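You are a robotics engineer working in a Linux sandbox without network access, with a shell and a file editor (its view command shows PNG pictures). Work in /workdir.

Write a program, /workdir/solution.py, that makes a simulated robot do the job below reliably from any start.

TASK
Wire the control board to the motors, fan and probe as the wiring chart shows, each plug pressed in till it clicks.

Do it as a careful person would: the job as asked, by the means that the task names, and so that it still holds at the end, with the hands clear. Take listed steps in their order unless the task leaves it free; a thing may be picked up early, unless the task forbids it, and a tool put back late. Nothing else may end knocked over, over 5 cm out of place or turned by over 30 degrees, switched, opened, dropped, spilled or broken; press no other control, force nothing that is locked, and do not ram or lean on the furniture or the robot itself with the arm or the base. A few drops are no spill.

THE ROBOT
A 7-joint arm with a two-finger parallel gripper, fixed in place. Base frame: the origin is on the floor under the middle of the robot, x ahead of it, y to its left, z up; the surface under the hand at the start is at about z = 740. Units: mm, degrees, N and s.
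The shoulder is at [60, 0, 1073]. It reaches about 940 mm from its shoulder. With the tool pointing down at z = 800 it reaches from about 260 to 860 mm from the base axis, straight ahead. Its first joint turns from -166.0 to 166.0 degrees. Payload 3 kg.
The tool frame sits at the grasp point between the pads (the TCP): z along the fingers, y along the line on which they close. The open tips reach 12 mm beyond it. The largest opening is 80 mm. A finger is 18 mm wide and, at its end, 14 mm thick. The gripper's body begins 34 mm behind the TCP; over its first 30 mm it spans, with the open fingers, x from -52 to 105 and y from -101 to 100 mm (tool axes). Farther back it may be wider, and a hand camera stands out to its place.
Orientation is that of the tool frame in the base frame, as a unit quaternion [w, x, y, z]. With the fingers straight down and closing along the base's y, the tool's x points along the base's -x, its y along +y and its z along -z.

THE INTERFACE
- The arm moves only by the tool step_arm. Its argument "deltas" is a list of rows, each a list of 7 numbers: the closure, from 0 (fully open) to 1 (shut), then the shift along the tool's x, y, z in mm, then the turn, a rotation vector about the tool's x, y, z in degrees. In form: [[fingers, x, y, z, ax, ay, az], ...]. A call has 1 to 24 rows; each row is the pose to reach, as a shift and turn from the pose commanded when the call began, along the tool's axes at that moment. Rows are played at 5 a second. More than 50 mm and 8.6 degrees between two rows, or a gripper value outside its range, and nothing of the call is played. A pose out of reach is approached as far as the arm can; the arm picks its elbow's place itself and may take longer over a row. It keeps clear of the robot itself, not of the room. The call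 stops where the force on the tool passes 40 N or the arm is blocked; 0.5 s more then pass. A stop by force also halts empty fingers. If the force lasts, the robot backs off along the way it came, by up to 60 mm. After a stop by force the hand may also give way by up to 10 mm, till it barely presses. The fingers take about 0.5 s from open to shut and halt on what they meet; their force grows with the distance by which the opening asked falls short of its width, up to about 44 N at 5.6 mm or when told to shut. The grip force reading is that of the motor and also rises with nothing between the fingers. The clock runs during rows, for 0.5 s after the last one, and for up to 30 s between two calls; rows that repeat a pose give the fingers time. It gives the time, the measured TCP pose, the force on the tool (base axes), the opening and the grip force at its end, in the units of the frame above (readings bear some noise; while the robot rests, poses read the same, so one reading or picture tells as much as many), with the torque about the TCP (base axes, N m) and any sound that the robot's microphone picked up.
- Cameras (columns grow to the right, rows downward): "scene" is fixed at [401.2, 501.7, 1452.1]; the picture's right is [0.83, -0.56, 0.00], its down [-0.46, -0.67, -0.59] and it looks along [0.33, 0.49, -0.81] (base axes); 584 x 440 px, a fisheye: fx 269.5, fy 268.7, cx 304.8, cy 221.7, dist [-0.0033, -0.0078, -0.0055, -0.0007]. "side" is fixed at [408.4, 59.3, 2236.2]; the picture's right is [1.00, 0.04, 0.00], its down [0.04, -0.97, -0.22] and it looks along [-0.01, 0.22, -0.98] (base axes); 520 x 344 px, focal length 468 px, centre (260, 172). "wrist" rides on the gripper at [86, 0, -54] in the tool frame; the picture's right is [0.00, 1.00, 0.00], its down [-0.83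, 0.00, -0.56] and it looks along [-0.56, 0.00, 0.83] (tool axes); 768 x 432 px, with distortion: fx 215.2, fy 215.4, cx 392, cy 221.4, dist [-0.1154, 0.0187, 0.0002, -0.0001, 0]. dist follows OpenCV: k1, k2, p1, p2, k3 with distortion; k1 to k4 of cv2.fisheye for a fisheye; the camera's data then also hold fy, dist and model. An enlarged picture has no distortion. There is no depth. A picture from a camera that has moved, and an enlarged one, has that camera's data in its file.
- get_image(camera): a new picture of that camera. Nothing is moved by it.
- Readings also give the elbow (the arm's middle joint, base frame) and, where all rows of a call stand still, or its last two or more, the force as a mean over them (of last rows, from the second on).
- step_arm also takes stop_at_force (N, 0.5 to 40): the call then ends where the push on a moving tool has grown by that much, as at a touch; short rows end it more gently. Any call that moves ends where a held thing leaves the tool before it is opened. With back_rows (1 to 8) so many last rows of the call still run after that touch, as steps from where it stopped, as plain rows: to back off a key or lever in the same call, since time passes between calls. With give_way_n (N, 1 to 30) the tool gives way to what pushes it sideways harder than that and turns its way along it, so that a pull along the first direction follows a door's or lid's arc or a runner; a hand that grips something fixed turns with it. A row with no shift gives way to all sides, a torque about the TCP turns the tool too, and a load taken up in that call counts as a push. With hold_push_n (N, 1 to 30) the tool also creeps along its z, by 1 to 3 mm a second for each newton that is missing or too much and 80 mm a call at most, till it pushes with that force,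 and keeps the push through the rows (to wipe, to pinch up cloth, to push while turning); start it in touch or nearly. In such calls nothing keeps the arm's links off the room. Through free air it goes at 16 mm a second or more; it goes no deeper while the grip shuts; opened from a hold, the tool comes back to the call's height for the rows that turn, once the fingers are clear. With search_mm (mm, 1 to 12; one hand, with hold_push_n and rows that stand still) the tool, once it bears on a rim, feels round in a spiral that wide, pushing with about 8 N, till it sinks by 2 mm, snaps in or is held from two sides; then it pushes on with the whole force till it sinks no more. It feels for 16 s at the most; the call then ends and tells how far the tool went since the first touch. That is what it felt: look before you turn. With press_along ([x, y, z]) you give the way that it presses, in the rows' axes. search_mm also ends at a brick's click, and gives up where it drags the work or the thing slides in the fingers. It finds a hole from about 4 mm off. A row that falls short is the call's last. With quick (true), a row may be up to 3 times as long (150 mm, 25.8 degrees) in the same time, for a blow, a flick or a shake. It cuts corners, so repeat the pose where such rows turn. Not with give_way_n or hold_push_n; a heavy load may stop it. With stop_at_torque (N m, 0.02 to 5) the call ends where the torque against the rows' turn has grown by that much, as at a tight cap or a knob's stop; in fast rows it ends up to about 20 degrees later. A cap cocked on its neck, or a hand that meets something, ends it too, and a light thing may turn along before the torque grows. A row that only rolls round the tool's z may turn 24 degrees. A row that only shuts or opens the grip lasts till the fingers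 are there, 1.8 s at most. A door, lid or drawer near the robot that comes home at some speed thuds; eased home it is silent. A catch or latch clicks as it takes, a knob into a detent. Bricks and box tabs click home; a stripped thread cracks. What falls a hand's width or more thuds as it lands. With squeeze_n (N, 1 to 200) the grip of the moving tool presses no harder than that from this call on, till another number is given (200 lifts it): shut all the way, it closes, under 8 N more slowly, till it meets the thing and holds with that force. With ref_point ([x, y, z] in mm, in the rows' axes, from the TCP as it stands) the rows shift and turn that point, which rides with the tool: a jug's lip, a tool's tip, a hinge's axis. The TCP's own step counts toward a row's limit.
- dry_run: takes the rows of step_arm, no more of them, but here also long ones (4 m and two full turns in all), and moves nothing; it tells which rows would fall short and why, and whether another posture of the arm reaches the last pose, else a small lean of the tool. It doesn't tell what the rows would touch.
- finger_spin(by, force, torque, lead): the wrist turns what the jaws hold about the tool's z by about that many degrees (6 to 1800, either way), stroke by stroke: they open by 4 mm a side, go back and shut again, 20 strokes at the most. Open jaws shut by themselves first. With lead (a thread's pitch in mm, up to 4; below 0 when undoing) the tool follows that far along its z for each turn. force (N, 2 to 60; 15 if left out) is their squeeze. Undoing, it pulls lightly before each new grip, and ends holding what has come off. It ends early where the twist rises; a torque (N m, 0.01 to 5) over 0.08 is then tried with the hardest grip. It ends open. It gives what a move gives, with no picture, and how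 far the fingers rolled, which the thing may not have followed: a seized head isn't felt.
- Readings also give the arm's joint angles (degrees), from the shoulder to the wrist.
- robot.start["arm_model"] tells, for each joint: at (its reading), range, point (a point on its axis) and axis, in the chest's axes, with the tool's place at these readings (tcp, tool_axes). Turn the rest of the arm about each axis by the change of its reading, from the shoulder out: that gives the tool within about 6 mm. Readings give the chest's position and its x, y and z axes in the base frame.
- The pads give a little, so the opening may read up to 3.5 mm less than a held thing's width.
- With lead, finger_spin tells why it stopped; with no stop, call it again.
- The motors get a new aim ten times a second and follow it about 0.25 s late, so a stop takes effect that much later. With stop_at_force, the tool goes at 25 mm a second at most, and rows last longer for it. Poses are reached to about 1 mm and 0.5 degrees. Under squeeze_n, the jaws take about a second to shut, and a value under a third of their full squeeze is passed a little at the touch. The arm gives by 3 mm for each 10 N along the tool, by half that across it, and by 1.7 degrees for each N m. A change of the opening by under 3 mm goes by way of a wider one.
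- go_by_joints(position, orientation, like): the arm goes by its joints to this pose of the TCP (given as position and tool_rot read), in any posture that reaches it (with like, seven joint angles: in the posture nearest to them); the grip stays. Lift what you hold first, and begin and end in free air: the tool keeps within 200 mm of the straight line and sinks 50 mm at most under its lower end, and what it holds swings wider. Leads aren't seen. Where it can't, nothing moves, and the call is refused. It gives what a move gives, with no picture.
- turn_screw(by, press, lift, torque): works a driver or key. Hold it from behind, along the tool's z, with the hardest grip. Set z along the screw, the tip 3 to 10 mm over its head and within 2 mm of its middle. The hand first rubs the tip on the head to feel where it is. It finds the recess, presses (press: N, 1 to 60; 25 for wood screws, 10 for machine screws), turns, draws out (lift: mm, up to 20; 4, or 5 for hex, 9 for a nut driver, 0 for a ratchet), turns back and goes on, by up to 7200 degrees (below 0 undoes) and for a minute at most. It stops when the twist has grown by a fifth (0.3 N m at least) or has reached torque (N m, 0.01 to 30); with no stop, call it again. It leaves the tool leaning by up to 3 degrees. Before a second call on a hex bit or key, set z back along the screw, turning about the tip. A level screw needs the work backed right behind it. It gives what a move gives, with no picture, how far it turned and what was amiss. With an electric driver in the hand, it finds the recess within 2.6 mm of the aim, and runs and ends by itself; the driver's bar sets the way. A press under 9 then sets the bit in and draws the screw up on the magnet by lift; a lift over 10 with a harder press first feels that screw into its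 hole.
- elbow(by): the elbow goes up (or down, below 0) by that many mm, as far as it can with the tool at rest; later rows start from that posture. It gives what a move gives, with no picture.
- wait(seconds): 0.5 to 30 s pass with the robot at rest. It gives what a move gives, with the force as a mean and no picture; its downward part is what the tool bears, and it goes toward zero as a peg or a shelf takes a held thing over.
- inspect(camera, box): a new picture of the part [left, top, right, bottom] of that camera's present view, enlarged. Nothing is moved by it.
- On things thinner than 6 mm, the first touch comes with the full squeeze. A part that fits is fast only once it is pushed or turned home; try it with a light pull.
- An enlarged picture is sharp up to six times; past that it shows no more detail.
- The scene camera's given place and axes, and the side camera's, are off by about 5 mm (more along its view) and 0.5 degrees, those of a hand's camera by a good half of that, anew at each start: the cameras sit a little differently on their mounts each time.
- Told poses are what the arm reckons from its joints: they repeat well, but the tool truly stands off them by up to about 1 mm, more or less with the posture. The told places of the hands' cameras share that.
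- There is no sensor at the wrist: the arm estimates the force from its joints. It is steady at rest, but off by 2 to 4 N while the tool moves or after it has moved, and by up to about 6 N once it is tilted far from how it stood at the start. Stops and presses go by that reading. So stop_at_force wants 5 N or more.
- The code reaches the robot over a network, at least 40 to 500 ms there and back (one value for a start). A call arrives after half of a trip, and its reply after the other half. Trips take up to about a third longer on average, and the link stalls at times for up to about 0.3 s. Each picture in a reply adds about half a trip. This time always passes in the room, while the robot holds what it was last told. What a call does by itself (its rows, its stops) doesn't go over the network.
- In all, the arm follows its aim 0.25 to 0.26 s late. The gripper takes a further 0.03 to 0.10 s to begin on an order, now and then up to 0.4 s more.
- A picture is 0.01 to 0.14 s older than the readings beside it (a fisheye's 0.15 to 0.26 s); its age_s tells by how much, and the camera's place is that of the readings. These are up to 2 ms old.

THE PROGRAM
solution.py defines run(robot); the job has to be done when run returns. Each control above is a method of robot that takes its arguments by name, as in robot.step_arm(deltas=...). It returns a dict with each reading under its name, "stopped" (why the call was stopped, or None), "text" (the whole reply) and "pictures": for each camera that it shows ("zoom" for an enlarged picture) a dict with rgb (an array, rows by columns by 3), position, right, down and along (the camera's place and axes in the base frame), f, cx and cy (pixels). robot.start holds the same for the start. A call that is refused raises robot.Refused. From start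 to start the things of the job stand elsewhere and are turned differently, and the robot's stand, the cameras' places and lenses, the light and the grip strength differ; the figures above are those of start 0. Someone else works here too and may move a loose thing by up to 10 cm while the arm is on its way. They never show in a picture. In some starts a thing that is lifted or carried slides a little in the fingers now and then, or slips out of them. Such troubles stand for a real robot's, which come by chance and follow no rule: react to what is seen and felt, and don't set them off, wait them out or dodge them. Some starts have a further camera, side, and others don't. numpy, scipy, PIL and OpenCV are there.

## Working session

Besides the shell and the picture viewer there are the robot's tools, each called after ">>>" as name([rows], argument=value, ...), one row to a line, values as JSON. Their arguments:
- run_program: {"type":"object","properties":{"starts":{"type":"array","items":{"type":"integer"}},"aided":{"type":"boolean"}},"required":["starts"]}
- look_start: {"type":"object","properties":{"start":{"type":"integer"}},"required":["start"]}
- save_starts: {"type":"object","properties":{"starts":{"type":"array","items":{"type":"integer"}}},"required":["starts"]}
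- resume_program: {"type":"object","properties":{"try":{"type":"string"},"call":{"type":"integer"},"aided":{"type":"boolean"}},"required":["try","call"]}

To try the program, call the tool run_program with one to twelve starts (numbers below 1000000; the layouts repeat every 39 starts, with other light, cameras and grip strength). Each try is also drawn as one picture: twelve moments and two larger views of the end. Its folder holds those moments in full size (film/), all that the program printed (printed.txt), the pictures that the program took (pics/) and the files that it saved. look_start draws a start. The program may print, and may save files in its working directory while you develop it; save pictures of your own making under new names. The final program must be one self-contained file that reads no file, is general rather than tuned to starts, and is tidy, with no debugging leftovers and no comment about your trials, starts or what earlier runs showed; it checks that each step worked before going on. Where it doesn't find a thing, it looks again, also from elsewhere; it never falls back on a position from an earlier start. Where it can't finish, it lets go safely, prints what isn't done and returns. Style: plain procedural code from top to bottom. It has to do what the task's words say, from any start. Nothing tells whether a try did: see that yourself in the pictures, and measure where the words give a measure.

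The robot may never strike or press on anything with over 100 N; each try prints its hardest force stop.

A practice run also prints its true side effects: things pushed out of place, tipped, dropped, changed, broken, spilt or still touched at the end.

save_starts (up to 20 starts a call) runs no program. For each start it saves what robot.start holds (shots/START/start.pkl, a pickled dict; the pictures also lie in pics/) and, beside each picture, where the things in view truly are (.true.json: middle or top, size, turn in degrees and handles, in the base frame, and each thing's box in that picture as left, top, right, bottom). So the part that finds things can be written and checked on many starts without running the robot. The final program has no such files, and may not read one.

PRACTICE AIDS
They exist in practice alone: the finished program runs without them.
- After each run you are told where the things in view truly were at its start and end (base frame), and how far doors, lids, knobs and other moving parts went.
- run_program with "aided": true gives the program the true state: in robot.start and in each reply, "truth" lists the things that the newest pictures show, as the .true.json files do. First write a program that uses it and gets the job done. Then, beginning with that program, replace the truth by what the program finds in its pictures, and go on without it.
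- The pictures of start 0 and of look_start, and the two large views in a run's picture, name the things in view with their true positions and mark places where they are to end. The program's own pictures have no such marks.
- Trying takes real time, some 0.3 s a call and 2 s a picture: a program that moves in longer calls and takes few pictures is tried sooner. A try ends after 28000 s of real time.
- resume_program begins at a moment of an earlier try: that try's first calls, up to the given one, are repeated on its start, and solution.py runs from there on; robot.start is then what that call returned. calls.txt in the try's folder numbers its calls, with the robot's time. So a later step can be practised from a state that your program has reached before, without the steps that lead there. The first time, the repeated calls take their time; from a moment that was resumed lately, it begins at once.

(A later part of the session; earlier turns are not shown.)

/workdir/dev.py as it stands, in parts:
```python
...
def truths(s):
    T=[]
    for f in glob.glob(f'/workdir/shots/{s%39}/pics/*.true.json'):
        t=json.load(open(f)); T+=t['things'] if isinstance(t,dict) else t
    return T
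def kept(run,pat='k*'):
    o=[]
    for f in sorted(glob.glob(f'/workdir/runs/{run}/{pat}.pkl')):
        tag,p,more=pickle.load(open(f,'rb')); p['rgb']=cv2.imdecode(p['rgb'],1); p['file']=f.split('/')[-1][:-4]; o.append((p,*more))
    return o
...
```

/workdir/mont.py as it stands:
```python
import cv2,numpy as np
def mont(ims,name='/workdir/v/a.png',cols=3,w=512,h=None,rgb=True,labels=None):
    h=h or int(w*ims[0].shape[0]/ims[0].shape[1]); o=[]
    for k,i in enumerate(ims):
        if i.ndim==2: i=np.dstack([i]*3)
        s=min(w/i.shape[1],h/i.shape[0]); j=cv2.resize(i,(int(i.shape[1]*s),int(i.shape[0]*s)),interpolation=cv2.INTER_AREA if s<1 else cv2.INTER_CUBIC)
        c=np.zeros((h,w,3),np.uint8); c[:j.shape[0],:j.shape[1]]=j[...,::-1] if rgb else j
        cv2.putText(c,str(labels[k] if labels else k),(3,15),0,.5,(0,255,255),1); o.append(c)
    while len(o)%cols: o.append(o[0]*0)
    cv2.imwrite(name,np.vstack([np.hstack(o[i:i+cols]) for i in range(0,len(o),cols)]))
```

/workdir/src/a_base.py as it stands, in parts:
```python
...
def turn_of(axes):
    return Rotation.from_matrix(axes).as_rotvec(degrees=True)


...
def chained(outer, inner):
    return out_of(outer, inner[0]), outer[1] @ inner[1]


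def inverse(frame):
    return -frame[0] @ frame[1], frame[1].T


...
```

```bash
cd /workdir && cat src/d_work.py && cat src/dbg.py && cat dev.py lg.sh sv.py
```

```text
# ---------------------------------------------------------------- planning a grasp

def fixtures():
    """Points on the tops of the board and of the devices on the rail, and on a wall before the chart."""
    points = [grid(np.linspace(-83, 83, 29), np.linspace(-85, 27, 20), [30]),
              grid(np.linspace(-215, 215, 70), [128, 140, 155, 170, 180], [20, 40, 60]),
              grid(np.linspace(-190, 190, 62), [120], [30, 43]),
              grid(np.linspace(-190, 190, 62), [144, 154, 164], [73, 86]),
              grid(np.linspace(-330, 330, 50), [225], np.arange(20, 280, 15))]
    return out_of(state["board"], np.vstack([part.reshape(-1, 3) for part in points]) - UP * BOARD_MOUTH_Z)


def box_gap(boxes, points):
    """The least distance from the points to boxes given as (low corner, high corner)."""
    boxes = np.array(boxes, float)[:, :, None]
    return length(np.maximum(boxes[:, 0] - points, points - boxes[:, 1]).clip(0)).min(initial=99)


def hand_room(pose, obstacles):
    """How far the hand, fingers aside, keeps from the table and the obstacles."""
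    corners = np.array([grid(*np.transpose(box)) for box in HAND_BOXES])
    return min(box_gap(HAND_BOXES, into(pose, obstacles)), out_of(pose, corners)[..., 2].min() - state["table"])


def finger_room(pose, obstacles, width, opening):
    """How far the fingers keep from the obstacles while they close from the opening on a thing of that width."""
    points = into(pose, obstacles)
    points[:, 1] = np.abs(points[:, 1])
    return box_gap([((-9, width / 2, -8), (9, opening / 2 + 14, 12)),
                    ((-11, width / 2, -34), (11, opening / 2 + 26, -8))], points)


def grasp_of(lean):
    """The tool in the plug's frame: leaning back over the cable, with the camera on the nose's side."""
    axes = tool_axes(180, -lean)
    return np.array([8.3 - (axes @ [9, 0, 12])[0], 0, -4.0 - (axes @ [-9, 0, 12])[2]]), axes


def grasp_pose(plug, lean):
    """Where the tool grips the plug; the jaws stay level, and square the plug up as they shut."""
    across = unit(np.cross(UP, plug[1][:, 0]))
    pose = chained((plug[0], np.c_[plug[1][:, 0], across, np.cross(plug[1][:, 0], across)]), grasp_of(lean))
    lowest = out_of(pose, [[-9, 0, 12], [9, 0, 12]])[:, 2].min()
    return shifted(pose, UP * max(0, state["table"] + 0.3 - lowest))


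def seat_of(name, part):
    """The frame of a plug that sits in the socket."""
    if part == "board":
        return chained(state["board"], (np.array([*BOARD_SOCKETS[name], 10.0]), np.array([[0, 1, 0], [0, 0, -1], [-1, 0, 0]])))
    return chained(state["rail"], (np.array([state["rail places"][name], -10.0, 0]), turned(UP * 90)))


def clutter_around(plug, width, name, clutter):
    """The clutter without the plug itself and the start of its cable."""
    points, tint = clutter
    x, y, _ = into((plug[0], turned(UP * bearing(plug[1][:, 0]))), points).T
    itself = (np.abs(y) < width / 2 + 4) & (x < 22) & (x > -40) & (tint == NAMES.index(name))
    return points[~itself & ~((np.abs(y) < width / 2 + 1) & (np.abs(x - 3) < 16))]


def grasp_options(plug, name, part, clutter):
    """The ways to grip the plug that are free and within reach, as (cost, lean, opening)."""
    width = PLUG_WIDTH[name]
    obstacles = np.vstack([fixtures(), clutter_around(plug, width, name, clutter)])
    options = []
    for rank, lean in enumerate(LEANS[part]):
        pose = grasp_pose(plug, lean)
        room = hand_room(pose, obstacles)
        openings = [width + play for play in (9, 6, 4) if finger_room(pose, obstacles, width, width + play) > 0.5]
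        if room > 2.5 and openings:
            costs = [postures(p)[1].min(initial=99) for p in (pose, chained(seat_of(name, part), grasp_of(lean)))]
            if sum(costs) < 25:
                options.append((rank + sum(costs) + 10 / room + (width + 9 - openings[0]) / 2, lean, openings[0]))
    return options


def parking_place(name, clutter):
    """Where the free plug should lie once the lead's other end is in the rail, clear of the other leads."""
    seat = seat_of(name, "rail")
    others = clutter[0][clutter[1] != NAMES.index(name)]
    side = np.sign(state["rail places"][name])
    best = None
    for angle in range(20, 75, 4):
        axes = turned(UP * (ahead() + 180 + side * angle))
        place = seat[0] + axes[:, 0] * 245 + UP * (state["table"] + 5 - seat[0][2]), axes
        pose = grasp_pose(place, LEANS["board"][0])
        free = box_gap([((-22, 0, -20), (18, 0, 20))], into(place, others))
        edge = into(state["board"], place[0])[1] + 160
        score = min(free, 45) + min(hand_room(pose, fixtures()), 25) + min(edge, 65) - postures(pose)[1].min(initial=99)
        if best is None or score > best[0]:
            best = score, place
            DBG("  park", angle, score, free)
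    return best[1]


# ---------------------------------------------------------------- handling a plug

def holding(plug):
    """The tool pose that puts the held plug at this frame."""
    return chained(plug, inverse(state["hold"]))


def check_grip(name):
    if abs(state["reply"]["gripper_width"] - (PLUG_WIDTH[name] - 1.1)) > 1.6:
        raise Trouble("the plug is not squarely between the fingers")


def follow(robot, poses, later=(), name=None, stray=25.0):
    """Swing through the poses, in postures that suit the later ones too; with a name, mind the held plug."""
    plan = plan_postures([*poses, *later], joint_angles())
    if not plan:
        raise Trouble("a place is out of reach")
    for pose, posture in zip(poses, plan):
        swing(robot, pose, posture, stray)
        if name:
            check_grip(name)


def board_route(name, start):
    """Tool poses from the grip to just before the board's socket. They keep the cable slack, and come in low
    from the robot's side so that the fingers push other cables away from the mouth."""
    seated = holding(seat_of(name, "board"))
    side = np.sign(state["rail places"][name])
    offset = [side * 25, -25, 0] if BOARD_SOCKETS[name][1] else [0, -42, 0]
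    entry = shifted(seated, state["board"][1] @ offset + UP * 32)
    raised = shifted(start, UP * 60 + unit((seat_of(name, "rail")[0] - start[0]) * [1, 1, 0]) * 35)
    return [shifted(between(raised, entry, share), UP * 50 * share * (1 - share)) for share in np.linspace(0, 1, 5)]


def pick(robot, name, part):
    """Find a free plug of the lead and grip it as its socket needs. Returns the clutter on the table."""
    width = PLUG_WIDTH[name]
    table = overview(robot)
    clutter = clutter_of(table["cells"], table["tint"], table["depth"])
    options = [(*option, plug) for plug in rough_plugs(table, name) for option in grasp_options(plug, name, part, clutter)]
    DBG("PICK", name, part, [(into(state["board"], p[0]), round(wrapped(bearing(p[1][:, 0]) - ahead()))) for p in rough_plugs(table, name)], [np.array(o[:3]) for o in options])
    if not options:
        raise Trouble("no plug lies free")
    _, lean, opening, plug = min(options, key=lambda option: option[0])
    state["hold"] = inverse(grasp_of(lean))
    sights = []
    for height, aside in ((110, 85), (55, 0)):
        pose = grasp_pose(plug, lean)
        later = [pose] + (board_route(name, pose) + [holding(seat_of(name, part))] if part == "board" else [])
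        sideways = pose[1][:, 1] * np.sign(pose[1][:, 1] @ (state["chest"] - pose[0]))
        follow(robot, [shifted(pose, UP * height + sideways * aside)], later)
        sights.append(plug_sight(photo(robot, around(plug[0], 40)), name, plug[0]))
        DBGKEEP("look", sights[-1]["picture"], name, plug)
        misfit, plug = plug_pose(sights, width)
        DBG("plug", misfit, into(state["board"], plug[0]), wrapped(bearing(plug[1][:, 0]) - ahead()))
    pose = grasp_pose(plug, lean)
    state["closure"] = 1 - opening / 80
    glide(robot, [shifted(pose, UP * 14)], 20)
    glide(robot, [pose], 4, stop_at_force=9)
    set_fingers(robot, 0)
    check_grip(name)
    planned = chained(pose, inverse(grasp_of(lean)))
    state["hold"] = into(tool_pose(), plug[0]) * [1, 0, 1], inverse(grasp_of(lean))[1]
    DBG("gripped", lean, into(planned, tool_pose()[0]) - into(planned, pose[0]))
    seen_hold(robot, name)
    return clutter


def seen_hold(robot, name):
    expected = chained(tool_pose(), state["hold"])
    picture = photo(robot, around(out_of(expected, [2, 0, 0]), 17))
    DBGKEEP("hold", picture, name, expected)
    misfit, plug = fit_plug([plug_sight(picture, name, expected[0])], PLUG_WIDTH[name], [expected], np.array([1e-4, 1e-2, 1e-4, 1e3, 1e-3, 0.1]))
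    DBG("hold", misfit, into(expected, plug[0]), turn_of(expected[1].T @ plug[1]))


def carry_to_rail(robot, name, clutter):
    """Lift the whole lead, set its hanging end down at a free place and lay it from there to the socket."""
    seat, park = seat_of(name, "rail"), parking_place(name, clutter)
    glide(robot, [shifted(tool_pose(), UP * 70)], 20)
    check_grip(name)
    x, y, _ = into(state["board"], tool_pose()[0])
    height = 430 if x * state["rail places"][name] < 0 else 320
    source = out_of(state["board"], [np.sign(x) * 250, np.clip(y, -50, 10), height - BOARD_MOUTH_Z])
    axes = park[1] * [-1, -1, 1]
    course = [(park[0] + axes[:, 0] * along + UP * high, axes) for along, high in ((45, height), (45, 270), (90, 235), (150, 190))]
    over = shifted(seat, UP * 70 - seat[1][:, 0] * 14)
    follow(robot, [(source, tool_axes(bearing(-tool_pose()[1][:, 0]), -10)), holding(course[0])], [holding(over), holding(seat)], name)
    DBGPIC(robot, "hang")
    glide(robot, [holding(frame) for frame in course[1:] + [over]], 22)
    glide(robot, [holding(shifted(seat, -seat[1][:, 0] * 12))], 15)
    check_grip(name)


def carry_to_board(robot, name):
    seated = holding(seat_of(name, "board"))
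    route = board_route(name, tool_pose())
    glide(robot, [shifted(tool_pose(), UP * 25), route[0]], 20)
    check_grip(name)
    follow(robot, route[1:], [seated], name, 12)
    DBGPIC(robot, "entry")
    glide(robot, [shifted(route[-1], -UP * 20), shifted(seated, UP * 10.5)], 10)
    check_grip(name)


def press_home(robot, name, part):
    """Push the held plug into the socket. True if it clicked."""
    seat = seat_of(name, part)
    way, goal = seat[1][:, 0], holding(seat)
    settle(robot, shifted(goal, -way * 9.5))
    state["heard"], aim = "", tool_pose()[0]
    rest = np.array(state["reply"]["wrist_force"])
    for push in (8, 3, 2, 2, 2, 2, 2):
        stopped = not glide(robot, [shifted(tool_pose(), way * push)], 2.1)
        aim = tool_pose()[0] if stopped else aim + way * push
        DBG("press", (tool_pose()[0] - goal[0]) @ seat[1], (state["reply"]["wrist_force"] - rest) @ seat[1], state["heard"])
        if stopped or "snap" in state["heard"] or (rest - state["reply"]["wrist_force"]) @ way > 20:
            break
    glide(robot, [shifted(tool_pose(), way * ((tool_pose()[0] - aim) @ way))])
    return "snap" in state["heard"]


def let_go(robot, name, part):
    set_fingers(robot, PLUG_WIDTH[name] + (2.5 if part == "board" else 8))
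    DBGKEEP("open", photo(robot, around(seat_of(name, part)[0], 24)), name, part)
    pose = tool_pose()
    away = shifted(pose, -pose[1][:, 2] * 40)
    glide(robot, [away], 10)
    glide(robot, [shifted(away, UP * 120)])
    state["closure"] = 0
    glide(robot, [shifted(away, UP * 170)])


def connect(robot, name, part):
    DBGSTATE()
    clutter = pick(robot, name, part)
    if part == "rail":
        carry_to_rail(robot, name, clutter)
    else:
        carry_to_board(robot, name)
    seen_hold(robot, name)
    clicked = press_home(robot, name, part)
    print(name, part, clicked)
    let_go(robot, name, part)
    DBGPIC(robot, name + part)


def run(robot):
    robot = DBGRobot(robot)
    begin(robot)
    survey(robot)
    state["rail places"] = {"FAN": -180, "Y": -108, "X": -36, "FEED": 36, "Z": 108, "PROBE": 180}
    for name in ("FEED", "X", "Y", "Z", "FAN", "PROBE"):
        try:
            for part in ("rail", "board"):
                connect(robot, name, part)
        except (Trouble, robot.Refused) as trouble:
            print(name, part, trouble)
            let_go(robot, name, part)
    overview(robot)
import pickle
CALLS=[0]; PICS=[]
def DBG(*a):
    with np.printoptions(precision=1,suppress=True,linewidth=200), open('dbg.txt','a') as f:
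        print(f"[{CALLS[0]} {state['reply'].get('clock')}]",*[round(float(x),2) if isinstance(x,(float,np.floating)) else x for x in a],file=f)
def DBGREPLY(r):
    x={k:v for k,v in r.items() if k not in ('stopped','text','clock','position','tool_rot','wrist_force','mean force','moment','gripper_width','gripper_force','joint angles','elbow',"joints allow a turn about the tool's z of",'chest position','chest axes','pictures','truth')}
    DBG('   .',into(state['board'],r['position'])+[0,0,28] if 'board' in state else '','F',np.array(r['wrist_force']),'w',r['gripper_width'],np.round(r['joint angles']).astype(int),*(['STOP',r['stopped']] if r['stopped'] else []),*(['EXTRA',x] if x else []))
def DBGPIC(robot,tag):
    p=robot.start['pictures'].get('scene') or state['scene']; state['scene']=p
    px=project(p,out_of(state['board'],grid([-330,330],[-150,150],[-28,80]).reshape(-1,3))); size=np.array(p['rgb'].shape[1::-1])
    z=robot.inspect(camera='scene',box=[int(v) for v in np.r_[np.clip(px.min(0),0,size),np.clip(px.max(0),0,size)]])['pictures']['zoom']
    cv2.imwrite(f's{CALLS[0]:03d}_{tag}.jpg',z['rgb'][...,::-1])
def DBGKEEP(tag,p,*more):
    pickle.dump((tag,dict(p,rgb=cv2.imencode('.png',p['rgb'])[1]),more),open(f'k{CALLS[0]:03d}_{tag}.pkl','wb'))
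def DBGSTATE():
    DBG('STATE'); pickle.dump({k:v for k,v in state.items()},open(f'state{CALLS[0]:03d}.pkl','wb'))
class DBGRobot:
    def __init__(s,r): s.r=r; s.start=r.start; s.Refused=r.Refused
    def __getattr__(s,n):
        def f(**k):
            CALLS[0]+=1
            return getattr(s.r,n)(**k)
        return f


import glob,pickle,json,time,sys
from mont import *
for f in sorted(glob.glob('/workdir/src/[a-z]_*.py')): exec(compile(open(f).read(),f,'exec'))
np.set_printoptions(precision=2,suppress=True,linewidth=190)
LOG=[]
def DBG(*a): LOG.append(a)
def draw_plug(p,fr,w,im=None,col=(255,0,255)):
    im=p['rgb'].copy() if im is None else im
    for b in ((-10,10,-w/2,w/2,-5,5),(10,17,-w/2+1.5,w/2-1.5,-3.5,3.5)):
        px=(project(p,out_of(fr,grid(b[:2],b[2:4],b[4:]).reshape(8,3)))*16).astype(int)
        for i in range(8):
            for j in (1,2,4):
                if not i&j: cv2.line(im,tuple(px[i]),tuple(px[i|j]),col,1,cv2.LINE_AA,4)
    return im
def truths(s):
    T=[]
    for f in glob.glob(f'/workdir/shots/{s%39}/pics/*.true.json'):
        t=json.load(open(f)); T+=t['things'] if isinstance(t,dict) else t
    return T
def kept(run,pat='k*'):
    o=[]
    for f in sorted(glob.glob(f'/workdir/runs/{run}/{pat}.pkl')):
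        tag,p,more=pickle.load(open(f,'rb')); p['rgb']=cv2.imdecode(p['rgb'],1); p['file']=f.split('/')[-1][:-4]; o.append((p,*more))
    return o
def load_state(run,k=0):
    state.update(pickle.load(open(sorted(glob.glob(f'/workdir/runs/{run}/state*.pkl'))[k],'rb')))
# lg.sh run from to
awk -v a=$2 -v b=$3 '{n=substr($1,2)+0; if(n>=a&&n<=b)print}' runs/$1/dbg.txt | grep -v " park " | sed 's/array//g; s/  */ /g; s/\[ /[/g; s/ \]/]/g' | cut -c1-${4:-130}
import sys,glob
from mont import *
fs=[f for a in sys.argv[3:] for f in sorted(glob.glob(a))]
mont([cv2.imread(f) for f in fs],cols=int(sys.argv[1]),w=int(sys.argv[2]),rgb=False,labels=[f.split('/')[-1][:-4] for f in fs])
```

View /workdir/start0/pics/000_scene.png

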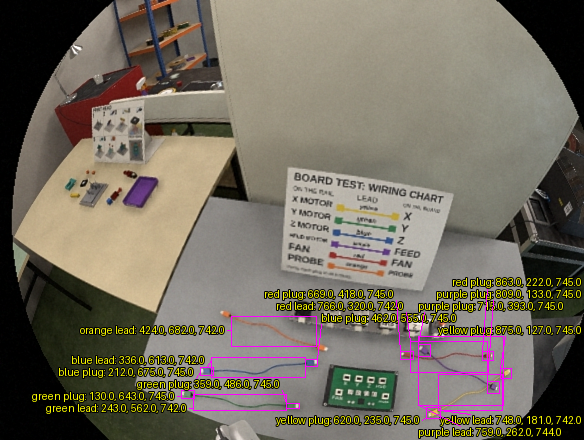

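```bash
cd /workdir && ls runs/ && ls runs/009_start13 | head -80 && cat runs/009_start*/printed.txt | head -80; cat mont.py
```

```text
003_start0
004_start38
005_start0
006_start0
007_start13
007_start2
007_start20
007_start29
007_start5
007_start9
008_start13
008_start2
008_start29
008_start5
009_start13
009_start2
009_start29
009_start5
calls.txt
dbg.txt
film
film.png
k022_look.pkl
k024_look.pkl
k028_hold.pkl
k035_hold.pkl
k042_open.pkl
k055_look.pkl
k057_look.pkl
k061_hold.pkl
k071_hold.pkl
k079_open.pkl
k092_look.pkl
k094_look.pkl
k098_hold.pkl
k107_hold.pkl
k114_open.pkl
k124_open.pkl
k134_look.pkl
k136_look.pkl
k140_hold.pkl
k148_hold.pkl
k154_open.pkl
k166_look.pkl
k168_look.pkl
k172_hold.pkl
k182_hold.pkl
k190_open.pkl
k197_open.pkl
k203_open.pkl
k209_open.pkl
pics
printed.txt
s032_hang.jpg
s046_FEEDrail.jpg
s069_entry.jpg
s083_FEEDboard.jpg
s104_hang.jpg
s118_Xrail.jpg
s145_hang.jpg
s158_Yrail.jpg
s180_entry.jpg
s194_Yboard.jpg
solution.py
state015.pkl
state046.pkl
state083.pkl
state118.pkl
state127.pkl
state158.pkl
state194.pkl
state200.pkl
state206.pkl
FEED rail True
FEED board True
X rail True
X board no plug lies free
Y rail True
Y board True
Z rail it found no way there; nothing moved
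FAN rail it found no way there; nothing moved
PROBE rail it found no way there; nothing moved
Traceback (most recent call last):
  File "solution.py", line 925, in run
    overview(robot)
    ~~~~~~~~^^^^^^^
  File "solution.py", line 550, in overview
    go_look(robot, out_of(board, [x, y, level]), ahead(), -24, 400)
    ~~~~~~~^^^^^^^^^^^^^^^^^^^^^^^^^^^^^^^^^^^^^^^^^^^^^^^^^^^^^^^^
  File "solution.py", line 301, in go_look
    swing(robot, pose, plan[0])
    ~~~~~^^^^^^^^^^^^^^^^^^^^^^
  File "solution.py", line 261, in swing
    swing(robot, halfway, found[0], stray, splits - 1)
    ~~~~~^^^^^^^^^^^^^^^^^^^^^^^^^^^^^^^^^^^^^^^^^^^^^
  File "solution.py", line 261, in swing
    swing(robot, halfway, found[0], stray, splits - 1)
    ~~~~~^^^^^^^^^^^^^^^^^^^^^^^^^^^^^^^^^^^^^^^^^^^^^
  File "solution.py", line 265, in swing
    note(robot.go_by_joints(position=pose[0].tolist(), orientation=orientation.tolist(), like=posture.tolist()))
         ~~~~~~~~~~~~~~~~~~^^^^^^^^^^^^^^^^^^^^^^^^^^^^^^^^^^^^^^^^^^^^^^^^^^^^^^^^^^^^^^^^^^^^^^^^^^^^^^^^^^^^
  File "solution.py", line 328, in f
    return getattr(s.r,n)(**k)
           ~~~~~~~~~~~~~~^^^^^
Refused: it found no way there; nothing moved
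FEED rail True
FEED board False
X rail True
X board it found no way there; nothing moved
Y rail True
Y board it found no way there; nothing moved
Z rail True
Z board False
FAN rail True
FAN board it found no way there; nothing moved
PROBE rail True
PROBE board False
FEED rail False
FEED board True
X rail a place is out of reach
Y rail a place is out of reach
Z rail False
Z board the plug is not squarely between the fingers
FAN rail True
FAN board False
PROBE rail False
PROBE board True
FEED rail True
FEED board True
X rail True
X board no plug lies free
Y rail True
Y board no plug shows where it was expected
Z rail True
Z board True
FAN rail True
FAN board True
PROBE rail False
PROBE board True
Traceback (most recent call last):
import cv2,numpy as np
def mont(ims,name='/workdir/v/a.png',cols=3,w=512,h=None,rgb=True,labels=None):
    h=h or int(w*ims[0].shape[0]/ims[0].shape[1]); o=[]
    for k,i in enumerate(ims):
        if i.ndim==2: i=np.dstack([i]*3)
        s=min(w/i.shape[1],h/i.shape[0]); j=cv2.resize(i,(int(i.shape[1]*s),int(i.shape[0]*s)),interpolation=cv2.INTER_AREA if s<1 else cv2.INTER_CUBIC)
        c=np.zeros((h,w,3),np.uint8); c[:j.shape[0],:j.shape[1]]=j[...,::-1] if rgb else j
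        cv2.putText(c,str(labels[k] if labels else k),(3,15),0,.5,(0,255,255),1); o.append(c)
    while len(o)%cols: o.append(o[0]*0)
    cv2.imwrite(name,np.vstack([np.hstack(o[i:i+cols]) for i in range(0,len(o),cols)]))
```

View /workdir/runs/009_start5/film.png

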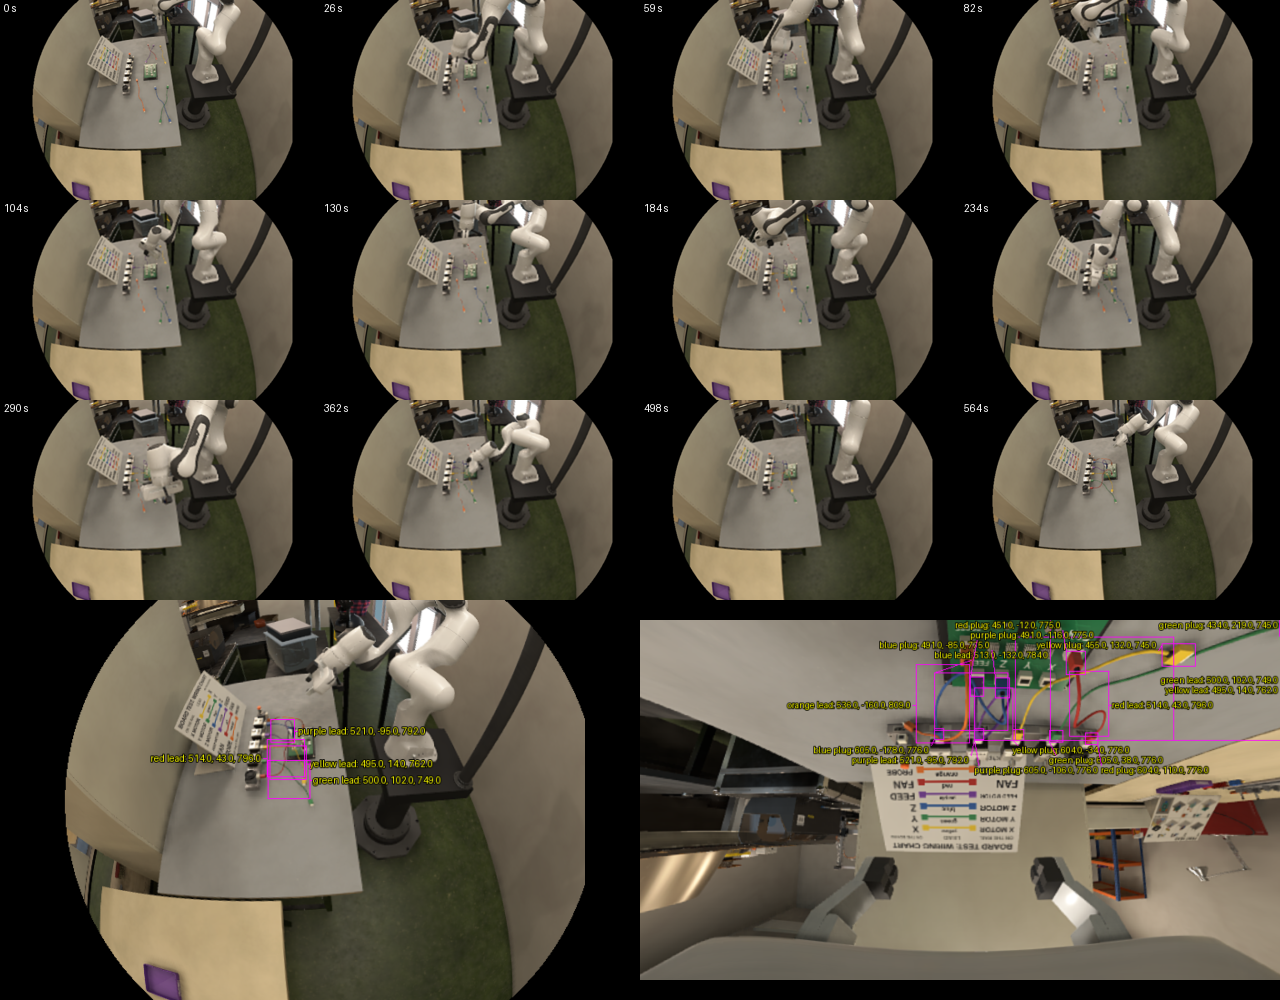

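```bash
cd /workdir && sh lg.sh 009_start2 14 100 150
```

```text
[14 20.9] . [-99.8 65. 165.1] F [2.2 -1.5 0.5] w 80.0 [76 22 -15 122 -1 17 19]
[15 20.9] rail 0.18
[15 20.9] adjust [144, 113, 140, 134, 120, 95, 96] 0.16 [-3.3 0.2 -3.1 0.4 -0.4 0.1]
[15 20.9] frames [395.4 439. 768.8] 44.87 [0.1 120.5 7.8] -0.0
[15 20.9] STATE
[16 24.2] . [-50.4 36. 242.] F [0.1 0.2 -0.8] w 80.0 [69 15 -13 112 5 55 9]
[17 26.1] . [0.8 8.2 319.5] F [-0.3 0.9 -0.9] w 80.0 [63 18 -14 94 6 92 4]
[19 26.1] PICK FEED rail [(([114.9, -154.6, -23.1]), 103), (([380.8, -102.3, -23.1]), -81)] [([0.8, 25. , 24.]), ([1.9, 15. , 24.]), ([3.1, 35. , 24.]
[20 29.5] . [195.6 -89.5 222.6] F [-0.1 2. 0.3] w 80.0 [54 3 -17 131 -22 62 -44]
[21 31.0] . [292.9 -138.7 174.6] F [-0.2 2.3 0.3] w 80.0 [45 1 -23 144 -40 39 -64]
[22 32.7] . [390. -187. 125.4] F [0.6 1.9 1.9] w 80.0 [19 9 -18 146 -68 13 -79]
[23 32.7] plug 0.12 [377.8 -100.4 -23.1] -78.34
[24 34.5] . [373.4 -101.1 70.8] F [-0.1 -0.3 1.1] w 80.0 [14 24 -5 132 -70 16 -71]
[25 34.5] fit 0.29 0.28 [590.8 100.7 745.2] [1.1 0.1]
[25 34.5] plug 0.29 [377.6 -100.3 -23.6] -78.43
[26 36.7] . [372.6 -101.4 28.5] F [0.4 1.1 2.9] w 23.5 [16 31 -8 128 -78 13 -61]
[27 38.2] . [372.2 -100.7 16.2] F [-0.3 0.4 2.9] w 23.5 [17 33 -9 127 -80 12 -58]
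[28 39.5] . [372.1 -100.8 15.] F [-0.1 1.4 2.4] w 14.0 [17 33 -9 127 -81 12 -57]
[28 39.5] gripped 25 [-0.6 0.6 -0.1]
[29 39.5] hold 0.1 [-1. -0.7 -0.5] [-0. 2.2 -0.2]
[30 41.8] . [372.7 -101.8 84.9] F [0.6 2.3 -0.5] w 14.0 [13 22 -4 133 -68 16 -73]
[31 43.8] . [311.2 -76.2 202.3] F [0.6 0.5 1.3] w 14.0 [32 4 -12 137 -26 31 -104]
[32 45.4] . [249.5 -49.2 320.4] F [0.5 0.1 1.] w 14.0 [56 -6 -28 127 -14 54 -110]
[33 47.4] . [202.6 -52.6 328.1] F [1.9 -0.9 1.7] w 14.0 [86 -23 -54 139 -27 40 -154]
[34 49.3] . [157.2 -55.6 335.6] F [2.5 -2. 0.] w 14.0 [107 -50 -70 138 -41 48 -199]
[36 53.5] . [35.9 90. 116.5] F [1. -2. 0.1] w 14.0 [164 -61 -112 116 -96 43 -121]
[37 55.2] . [35.8 93.5 45.4] F [1. -0.9 1.1] w 14.0 [164 -76 -113 112 -109 49 -119]
[38 55.2] hold 0.1 [-1.3 1. -1.] [0. 2.2 -0.2]
[39 56.6] . [35.6 95.3 46.9] F [0.9 -1.3 0.] w 14.0 [164 -76 -113 112 -109 50 -119]
[40 57.5] . [36. 95.1 46.9] F [1.2 -1.7 -0.2] w 14.0 [164 -76 -113 112 -110 49 -119]
[41 59.0] . [36.3 100.9 45.9] F [-4.9 -8.8 -0.6] w 14.0 [164 -78 -112 111 -110 51 -121]
[41 59.0] press [-4.1 -0.2 -0.5] [-9.3 -0.7 -0.4] 
[42 60.1] . [36.2 103.6 45.8] F [-5.5 -9.1 1.2] w 14.0 [164 -80 -111 111 -111 52 -121] EXTRA {'heard': 'snap'}
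[42 60.1] press [-1.5 -0.2 -0.6] [-10. -0.5 1.4] snap
[43 61.0] . [36.2 103.6 45.8] F [-0.5 -2.9 -1.9] w 14.0 [164 -80 -111 111 -111 52 -121]
[44 62.4] . [36. 104. 46.1] F [0.4 -1.6 0.9] w 23.0 [164 -80 -111 111 -111 52 -121]
[46 64.2] . [36.6 87. 82.1] F [0.4 -0.1 -1.5] w 23.0 [160 -76 -108 116 -108 53 -121]
[47 65.9] . [35.9 87.1 202.5] F [1. -0.2 -0.2] w 23.0 [155 -70 -94 119 -95 60 -126]
[48 67.5] . [36.1 86.9 252.6] F [1.2 -0.4 -0.5] w 80.0 [154 -67 -90 118 -89 63 -129]
[49 67.5] STATE
[50 71.7] . [0.2 7.9 318.9] F [-0.7 0.3 0.8] w 80.0 [95 27 -53 93 19 96 -7]
[52 71.7] PICK FEED board [(([39.3, 122.1, -23.1]), -1), (([172.8, -111.3, -23.1]), -130)] [([7.8, 42. , 24.]), ([3.4, 45. , 24.]), ([5.7, 48. , 24.])
[53 74.6] . [56.6 -82.7 222.6] F [-1.3 2.4 1.5] w 80.0 [89 16 -38 117 -4 82 -20]
[54 76.1] . [113.9 -172.7 125.9] F [-1.7 2.8 1.4] w 80.0 [73 13 -21 139 -28 67 -25]
[55 76.1] plug 0.36 [171.2 -109.4 -23.1] -130.13
[56 78.2] . [166.5 -105.1 70.9] F [-2.2 1.2 1.3] w 80.0 [53 28 -8 125 -33 64 -26]
[57 78.2] fit 0.28 0.27 [438.8 240.7 745.3] [-0.5 0.3]
[57 78.2] plug 0.28 [171.2 -109.2 -23.5] -129.54
[58 80.8] . [166.1 -105. 29.6] F [-1.5 2. 2.2] w 24.0 [53 34 -8 123 -34 60 -24]
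[59 82.3] . [166.1 -104.7 14.8] F [-0.8 2.5 2.] w 24.0 [53 36 -8 122 -34 59 -23]
[60 83.7] . [166.1 -104.8 14.7] F [-0.7 2.5 1.8] w 14.0 [53 36 -8 122 -34 59 -23]
[60 83.7] gripped 45 [-0.2 0.1 -0.7]
[61 83.7] hold 0.18 [-1.3 -1.2 -0.2] [-0.1 4. 0.1]
[62 85.9] . [148.2 -75.9 74.9] F [-1.9 0.3 -1.1] w 14.0 [53 30 -7 119 -31 67 -27]
[63 87.7] . [122. -69. 84.5] F [-1.4 0.1 0.5] w 14.0 [29 22 15 130 -35 49 -11]
[64 89.4] . [96.9 -63.8 88.] F [1.1 -1.3 1.3] w 14.0 [0 21 40 139 -53 28 14]
[65 91.7] . [70.9 -57.5 85.4] F [2.2 -0.9 0.9] w 14.0 [-15 30 50 139 -105 18 70]
[66 93.2] . [58.1 -54.4 81.2] F [1.7 -1.4 -1.5] w 14.0 [-28 44 62 140 -131 29 91]
[67 94.5] . [45. -52.1 76.8] F [1.8 -2.3 -0.4] w 14.0 [-34 58 67 144 -150 42 103]
[69 97.0] . [44.6 -10.3 55.1] F [1.2 -2.4 -0.7] w 14.0 [-29 66 64 136 -148 43 97]
[70 97.0] hold 0.08 [-0. -0.9 -1.8] [-0. 1.5 0.]
[71 98.3] . [45.6 -10.3 54.3] F [1.9 -1.6 -0.2] w 14.0 [-30 66 64 136 -150 43 97]
[72 99.3] . [44.4 -10.6 54.4] F [2.5 -2.3 -0.3] w 14.0 [-29 66 64 136 -149 43 97]
[73 100.8] . [44.6 -10.3 52.] F [3.5 -2.9 18.2] w 14.0 [-29 66 64 136 -150 43 97]
[73 100.8] press [-7.2 -0.4 0.2] [-18.5 1.1 -0.3] 
[74 101.9] . [44.6 -10.4 51.8] F [4.1 -3.8 26.9] w 14.0 [-29 66 64 136 -151 43 98]
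[74 101.9] press [-7. -0.4 0.2] [-27.2 2.2 -0.1] 
[75 102.8] . [44.6 -10.3 52.4] F [2.8 -2.5 3.9] w 14.0 [-29 66 64 136 -150 43 97]
[76 104.0] . [44.6 -10.3 51.4] F [2.3 -2.5 0.8] w 18.0 [-29 66 64 136 -150 43 97]
[78 105.9] . [44.6 -38.5 79.4] F [2.7 -1. 0.1] w 18.0 [-35 62 68 142 -148 43 98]
[79 107.5] . [44.1 -38.1 200.4] F [2.6 -2.3 -0.5] w 18.0 [-47 50 87 146 -125 37 88]
[80 108.6] . [45.2 -39. 249.4] F [1.8 -2.1 0.5] w 79.8 [-54 47 96 147 -114 35 83]
[81 108.6] STATE
[82 110.7] . [33.9 -27.2 267.] F [2.5 -1.8 0.5] w 79.8 [-48 51 100 141 -83 49 59]
[83 112.2] . [22.7 -15.5 284.9] F [1.4 -1.8 -0.7] w 79.8 [-38 51 99 128 -61 66 46]
[84 114.1] . [0.5 8.2 319.5] F [-0.7 -0.2 0.2] w 79.8 [-6 46 79 92 -32 101 33]
[86 114.1] PICK X rail [(([213.3, -5.4, -23.1]), 69), (([468.8, -94.9, -23.1]), -107)] [([0.6, 25. , 24.]), ([1.5, 15. , 24.]), ([2.9, 35. , 24.]), ([
[87 117.0] . [46.8 -15.4 271.5] F [-0.8 1.5 0.2] w 79.8 [-14 28 66 108 -11 81 40]
[88 118.3] . [94.2 -38.8 222.2] F [-0.1 0.1 0.4] w 79.8 [-17 17 56 121 5 64 48]
[89 120.0] . [187.4 -86.9 125.1] F [0.8 -1.1 0.1] w 79.8 [-9 13 35 141 34 33 61]
[90 120.0] plug 0.1 [211.4 -3.7 -23.1] 70.19
[91 122.0] . [215.9 -4.9 71.] F [0.4 -1.3 -1.2] w 79.8 [7 30 19 123 30 33 63]
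[92 122.0] fit 0.17 0.17 [542.5 286.5 744.5] [-0.3 1.4]
[92 122.0] plug 0.17 [211.9 -3.3 -24.4] 70.41
[93 124.2] . [216.7 -5.3 27.7] F [1.2 -1.6 0.3] w 24.0 [8 36 19 121 30 29 61]
[94 125.8] . [216.4 -5.2 15.7] F [1. -1. -0.4] w 24.0 [7 38 19 120 30 28 60]
[95 127.0] . [216.4 -5.2 15.7] F [0.9 -0.8 -0.5] w 14.0 [8 38 19 120 30 28 60]
[95 127.0] gripped 25 [0.1 0.3 0.8]
[96 127.0] hold 0.14 [-0.7 1.1 1.6] [0. 2.5 -0.]
[97 129.3] . [216.4 -5.6 85.3] F [1.9 -1.1 -1.1] w 14.0 [7 28 19 123 30 35 63]
[98 130.9] . [232.9 -5.9 257.5] F [2. -0.7 -1.1] w 14.0 [10 8 15 120 19 54 77]
[99 132.3] . [250.2 -5.3 429.5] F [0.1 -0.6 -0.8] w 14.0 [10 1 14 102 10 77 86]
[100 135.4] . [35.9 -20.8 438.2] F [1.8 -0.1 0.6] w 14.0 [32 -8 18 112 -5 74 -6]
```

```bash
cd /workdir && sed -n 70,76p runs/009_start2/calls.txt | cut -c1-160; python - <<'E'
exec(open('dev.py').read())
print(sorted({t['name'] for t in truths(2)}))
for p,*m in kept('009_start2','k0[2-6]*'):
    fr=(np.array(p['position']),np.array([p['right'],p['down'],p['along']]).T)
    m=chained(inverse(p['tool']),fr); print(p['file'],m[0],turn_of(m[1]))
E
cat > solution.py <<'E'
import numpy as np
from scipy.spatial.transform import Rotation
def run(robot):
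    r=robot.start
    R=Rotation.from_quat(np.roll(r['tool_rot'],-1)).as_matrix()
    print(r['position'],r['wrist_force'],r['clock'])
    r=robot.step_arm(deltas=[[1,0,0,0,0,0,0]]*6,hold_push_n=16,search_mm=3.5,press_along=(R.T@[0,0,-1]).tolist())
    print(r['text'])
    r=robot.wait(seconds=0.5); print(r['position'],r['wrist_force'],r['clock'])
    r=robot.step_arm(deltas=[[1-18/80,0,0,0,0,0,0]]*2); print(r['position'],r['wrist_force'],r['clock'])
E
```

```text
70 97.2 s inspect
71 98.3 s step_arm
72 99.3 s step_arm
73 100.8 s step_arm
74 101.9 s step_arm
75 102.8 s step_arm
76 104.0 s step_arm
['blue lead', 'blue plug', 'green lead', 'green plug', 'orange lead', 'purple lead', 'purple plug', 'red lead', 'red plug', 'yellow lead', 'yellow plug']
k023_look [ 85.34   0.82 -55.07] [-26.93 -26.8   87.46]
k025_look [ 84.34   0.35 -54.98] [-26.83 -26.89  87.05]
k029_hold [ 85.47   0.52 -54.86] [-26.8  -26.78  87.1 ]
k038_hold [ 85.63  -1.35 -54.91] [-26.86 -26.8   87.06]
k045_open [ 85.76  -1.15 -54.62] [-26.93 -26.73  87.14]
k055_look [ 86.1    1.53 -54.94] [-26.82 -26.76  87.12]
k057_look [ 86.35   1.37 -54.16] [-26.77 -26.92  86.94]
k061_hold [ 86.41   1.04 -54.95] [-26.77 -26.64  87.09]
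```

>>> resume_program(try="009_start2", call=72)

```text
start 2: the program ran to its end; ended at 106 s after 3 calls; force stops 0; side effects: none; picture: runs/010_start2/film.png
truly, at the start (base frame, mm): yellow lead middle [602.0, 165.0, 742.0]; yellow plug middle [542.0, 290.0, 745.0], turned 26.0 degrees; yellow plug middle [662.0, 40.0, 745.0], turned -154.0 degrees; green lead middle [75.0, 559.0, 742.0]; green plug middle [-5.0, 672.0, 745.0], turned 36.0 degrees; green plug middle [159.0, 449.0, 745.0], turned -144.0 degrees; blue lead middle [297.0, 566.0, 742.0]; blue plug middle [173.0, 628.0, 745.0], turned 65.0 degrees; blue plug middle [424.0, 509.0, 745.0], turned -115.0 degrees; purple lead middle [480.0, 175.0, 742.0]; purple plug middle [365.0, 253.0, 745.0], turned 56.0 degrees; purple plug middle [595.0, 98.0, 745.0], turned -124.0 degrees; red lead middle [660.0, 312.0, 742.0]; red plug middle [563.0, 410.0, 745.0], turned 44.0 degrees; red plug middle [755.0, 211.0, 745.0], turned -136.0 degrees; orange lead middle [275.0, 705.0, 742.0]
truly, at the end (base frame, mm): yellow lead middle [602.0, 165.0, 742.0]; yellow plug middle [542.0, 290.0, 745.0], turned 26.0 degrees; yellow plug middle [662.0, 40.0, 745.0], turned -154.0 degrees; green lead middle [75.0, 559.0, 742.0]; green plug middle [-5.0, 672.0, 745.0], turned 36.0 degrees; green plug middle [159.0, 449.0, 745.0], turned -144.0 degrees; blue lead middle [297.0, 566.0, 742.0]; blue plug middle [173.0, 628.0, 745.0], turned 65.0 degrees; blue plug middle [424.0, 509.0, 745.0], turned -115.0 degrees; purple lead middle [440.0, 437.0, 797.0]; purple plug middle [428.0, 407.0, 775.0], turned 135.0 degrees; purple plug middle [502.0, 494.0, 776.0], turned -46.0 degrees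; red lead middle [660.0, 312.0, 742.0]; red plug middle [563.0, 410.0, 745.0], turned 44.0 degrees; red plug middle [755.0, 211.0, 745.0], turned -136.0 degrees; orange lead middle [275.0, 705.0, 742.0]
[419.4, 400.0, 795.4] [2.5, -2.3, -0.3] 99.3
clock: 103.8
position: [420.4, 400.0, 786.1]
tool_rot: [0.362, -0.351, 0.851, 0.147]
wrist_force: [2.0, -2.4, 1.6]
mean force: [2.46, -2.72, 8.38]
moment: [-0.33, 0.15, 0.21]
gripper_width: 14.0
gripper_force: 41.0
joint angles: [-29.0, 67.2, 62.8, 135.4, -152.1, 44.0, 98.0]
elbow: [362.8, -83.9, 1160.9]
joints allow a turn about the tool's z of: [50.0, -360.0]
the tool went since the first touch: [1.0, -0.2, -6.8]
chest position: [-0.2, -0.1, 1073.1]
chest axes: [[1.0, 0.0, 0.0001], [0.0, 1.0, 0.0], [-0.0001, 0.0, 1.0]]
heard: snap
stopped in row 6: it sank and bears again, or is held from two sides; the commanded pose is now the measured one
[420.4, 400.0, 786.1] [2.5, -1.8, 0.9] 105.0
[420.4, 400.0, 786.1] [2.1, -2.2, 0.4] 106.3
```

```bash
cd /workdir && ls runs/009_start13/pics | head -70 | tr '\n' ' '; cat runs/009_start13/pics/$(ls runs/009_start13/pics | grep json | sed -n 20p); grep -n "PICK" runs/009_start13/dbg.txt runs/009_start5/dbg.txt | cut -c1-60; sed -n 118,124p runs/009_start13/calls.txt
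```

```text
000_scene.json 000_scene.png 000_side.json 000_side.png 000_wrist.json 000_wrist.png 002_zoom.json 002_zoom.png 005_zoom.json 005_zoom.png 007_zoom.json 007_zoom.png 011_zoom.json 011_zoom.png 014_zoom.json 014_zoom.png 016_zoom.json 016_zoom.png 019_zoom.json 019_zoom.png 023_zoom.json 023_zoom.png 024_zoom.json 024_zoom.png 028_zoom.json 028_zoom.png 030_zoom.json 030_zoom.png 035_zoom.json 035_zoom.png 040_zoom.json 040_zoom.png 044_zoom.json 044_zoom.png 052_zoom.json 052_zoom.png 057_zoom.json 057_zoom.png 062_zoom.json 062_zoom.png 063_zoom.json 063_zoom.png 069_zoom.json 069_zoom.png 071_zoom.json 071_zoom.png 076_zoom.json 076_zoom.png 086_zoom.json 086_zoom.png 089_zoom.json 089_zoom.png 098_zoom.json 098_zoom.png 103_zoom.json 103_zoom.png 109_zoom.json 109_zoom.png 110_zoom.json 110_zoom.png 114_zoom.json 114_zoom.png 116_zoom.json 116_zoom.png 121_zoom.json 121_zoom.png 128_zoom.json 128_zoom.png 132_zoom.json 132_zoom.png {"position": [399.0, 298.4, 1145.6], "right": [-0.7067, 0.7075, -0.0007], "down": [0.6966, 0.696, 0.1741], "along": [0.1238, 0.1225, -0.9847], "f": 467.0, "cx": 60.2, "cy": 295.7, "age_s": 0.038}runs/009_start13/dbg.txt:21:[19 30.6] PICK FEED rail [(array
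runs/009_start13/dbg.txt:58:[51 79.8] PICK FEED board [(arra
runs/009_start13/dbg.txt:98:[89 135.4] PICK X rail [(array([
runs/009_start13/dbg.txt:142:[122 190.3] PICK X board [(arra
runs/009_start13/dbg.txt:149:[130 201.4] PICK Y rail [(array
runs/009_start13/dbg.txt:193:[162 255.7] PICK Y board [(arra
runs/009_start5/dbg.txt:24:[22 31.7] PICK FEED rail [(array(
runs/009_start5/dbg.txt:74:[57 82.2] PICK FEED board [(array
runs/009_start5/dbg.txt:115:[95 131.7] PICK X rail [(array([
runs/009_start5/dbg.txt:159:[132 186.5] PICK X board [(array
runs/009_start5/dbg.txt:166:[140 196.0] PICK Y rail [(array(
runs/009_start5/dbg.txt:206:[173 246.4] PICK Y board [(array
runs/009_start5/dbg.txt:220:[189 268.6] PICK Z rail [(array(
runs/009_start5/dbg.txt:266:[228 325.2] PICK Z board [(array
runs/009_start5/dbg.txt:305:[265 373.4] PICK FAN rail [(arra
runs/009_start5/dbg.txt:347:[302 427.2] PICK FAN board [(arr
runs/009_start5/dbg.txt:385:[339 474.7] PICK PROBE rail [(ar
runs/009_start5/dbg.txt:426:[372 523.0] PICK PROBE board [(a
118 183.7 s inspect
119 187.2 s go_by_joints
120 190.3 s go_by_joints
121 190.6 s inspect
122 191.2 s inspect
123 193.4 s step_arm
124 193.8 s inspect
```

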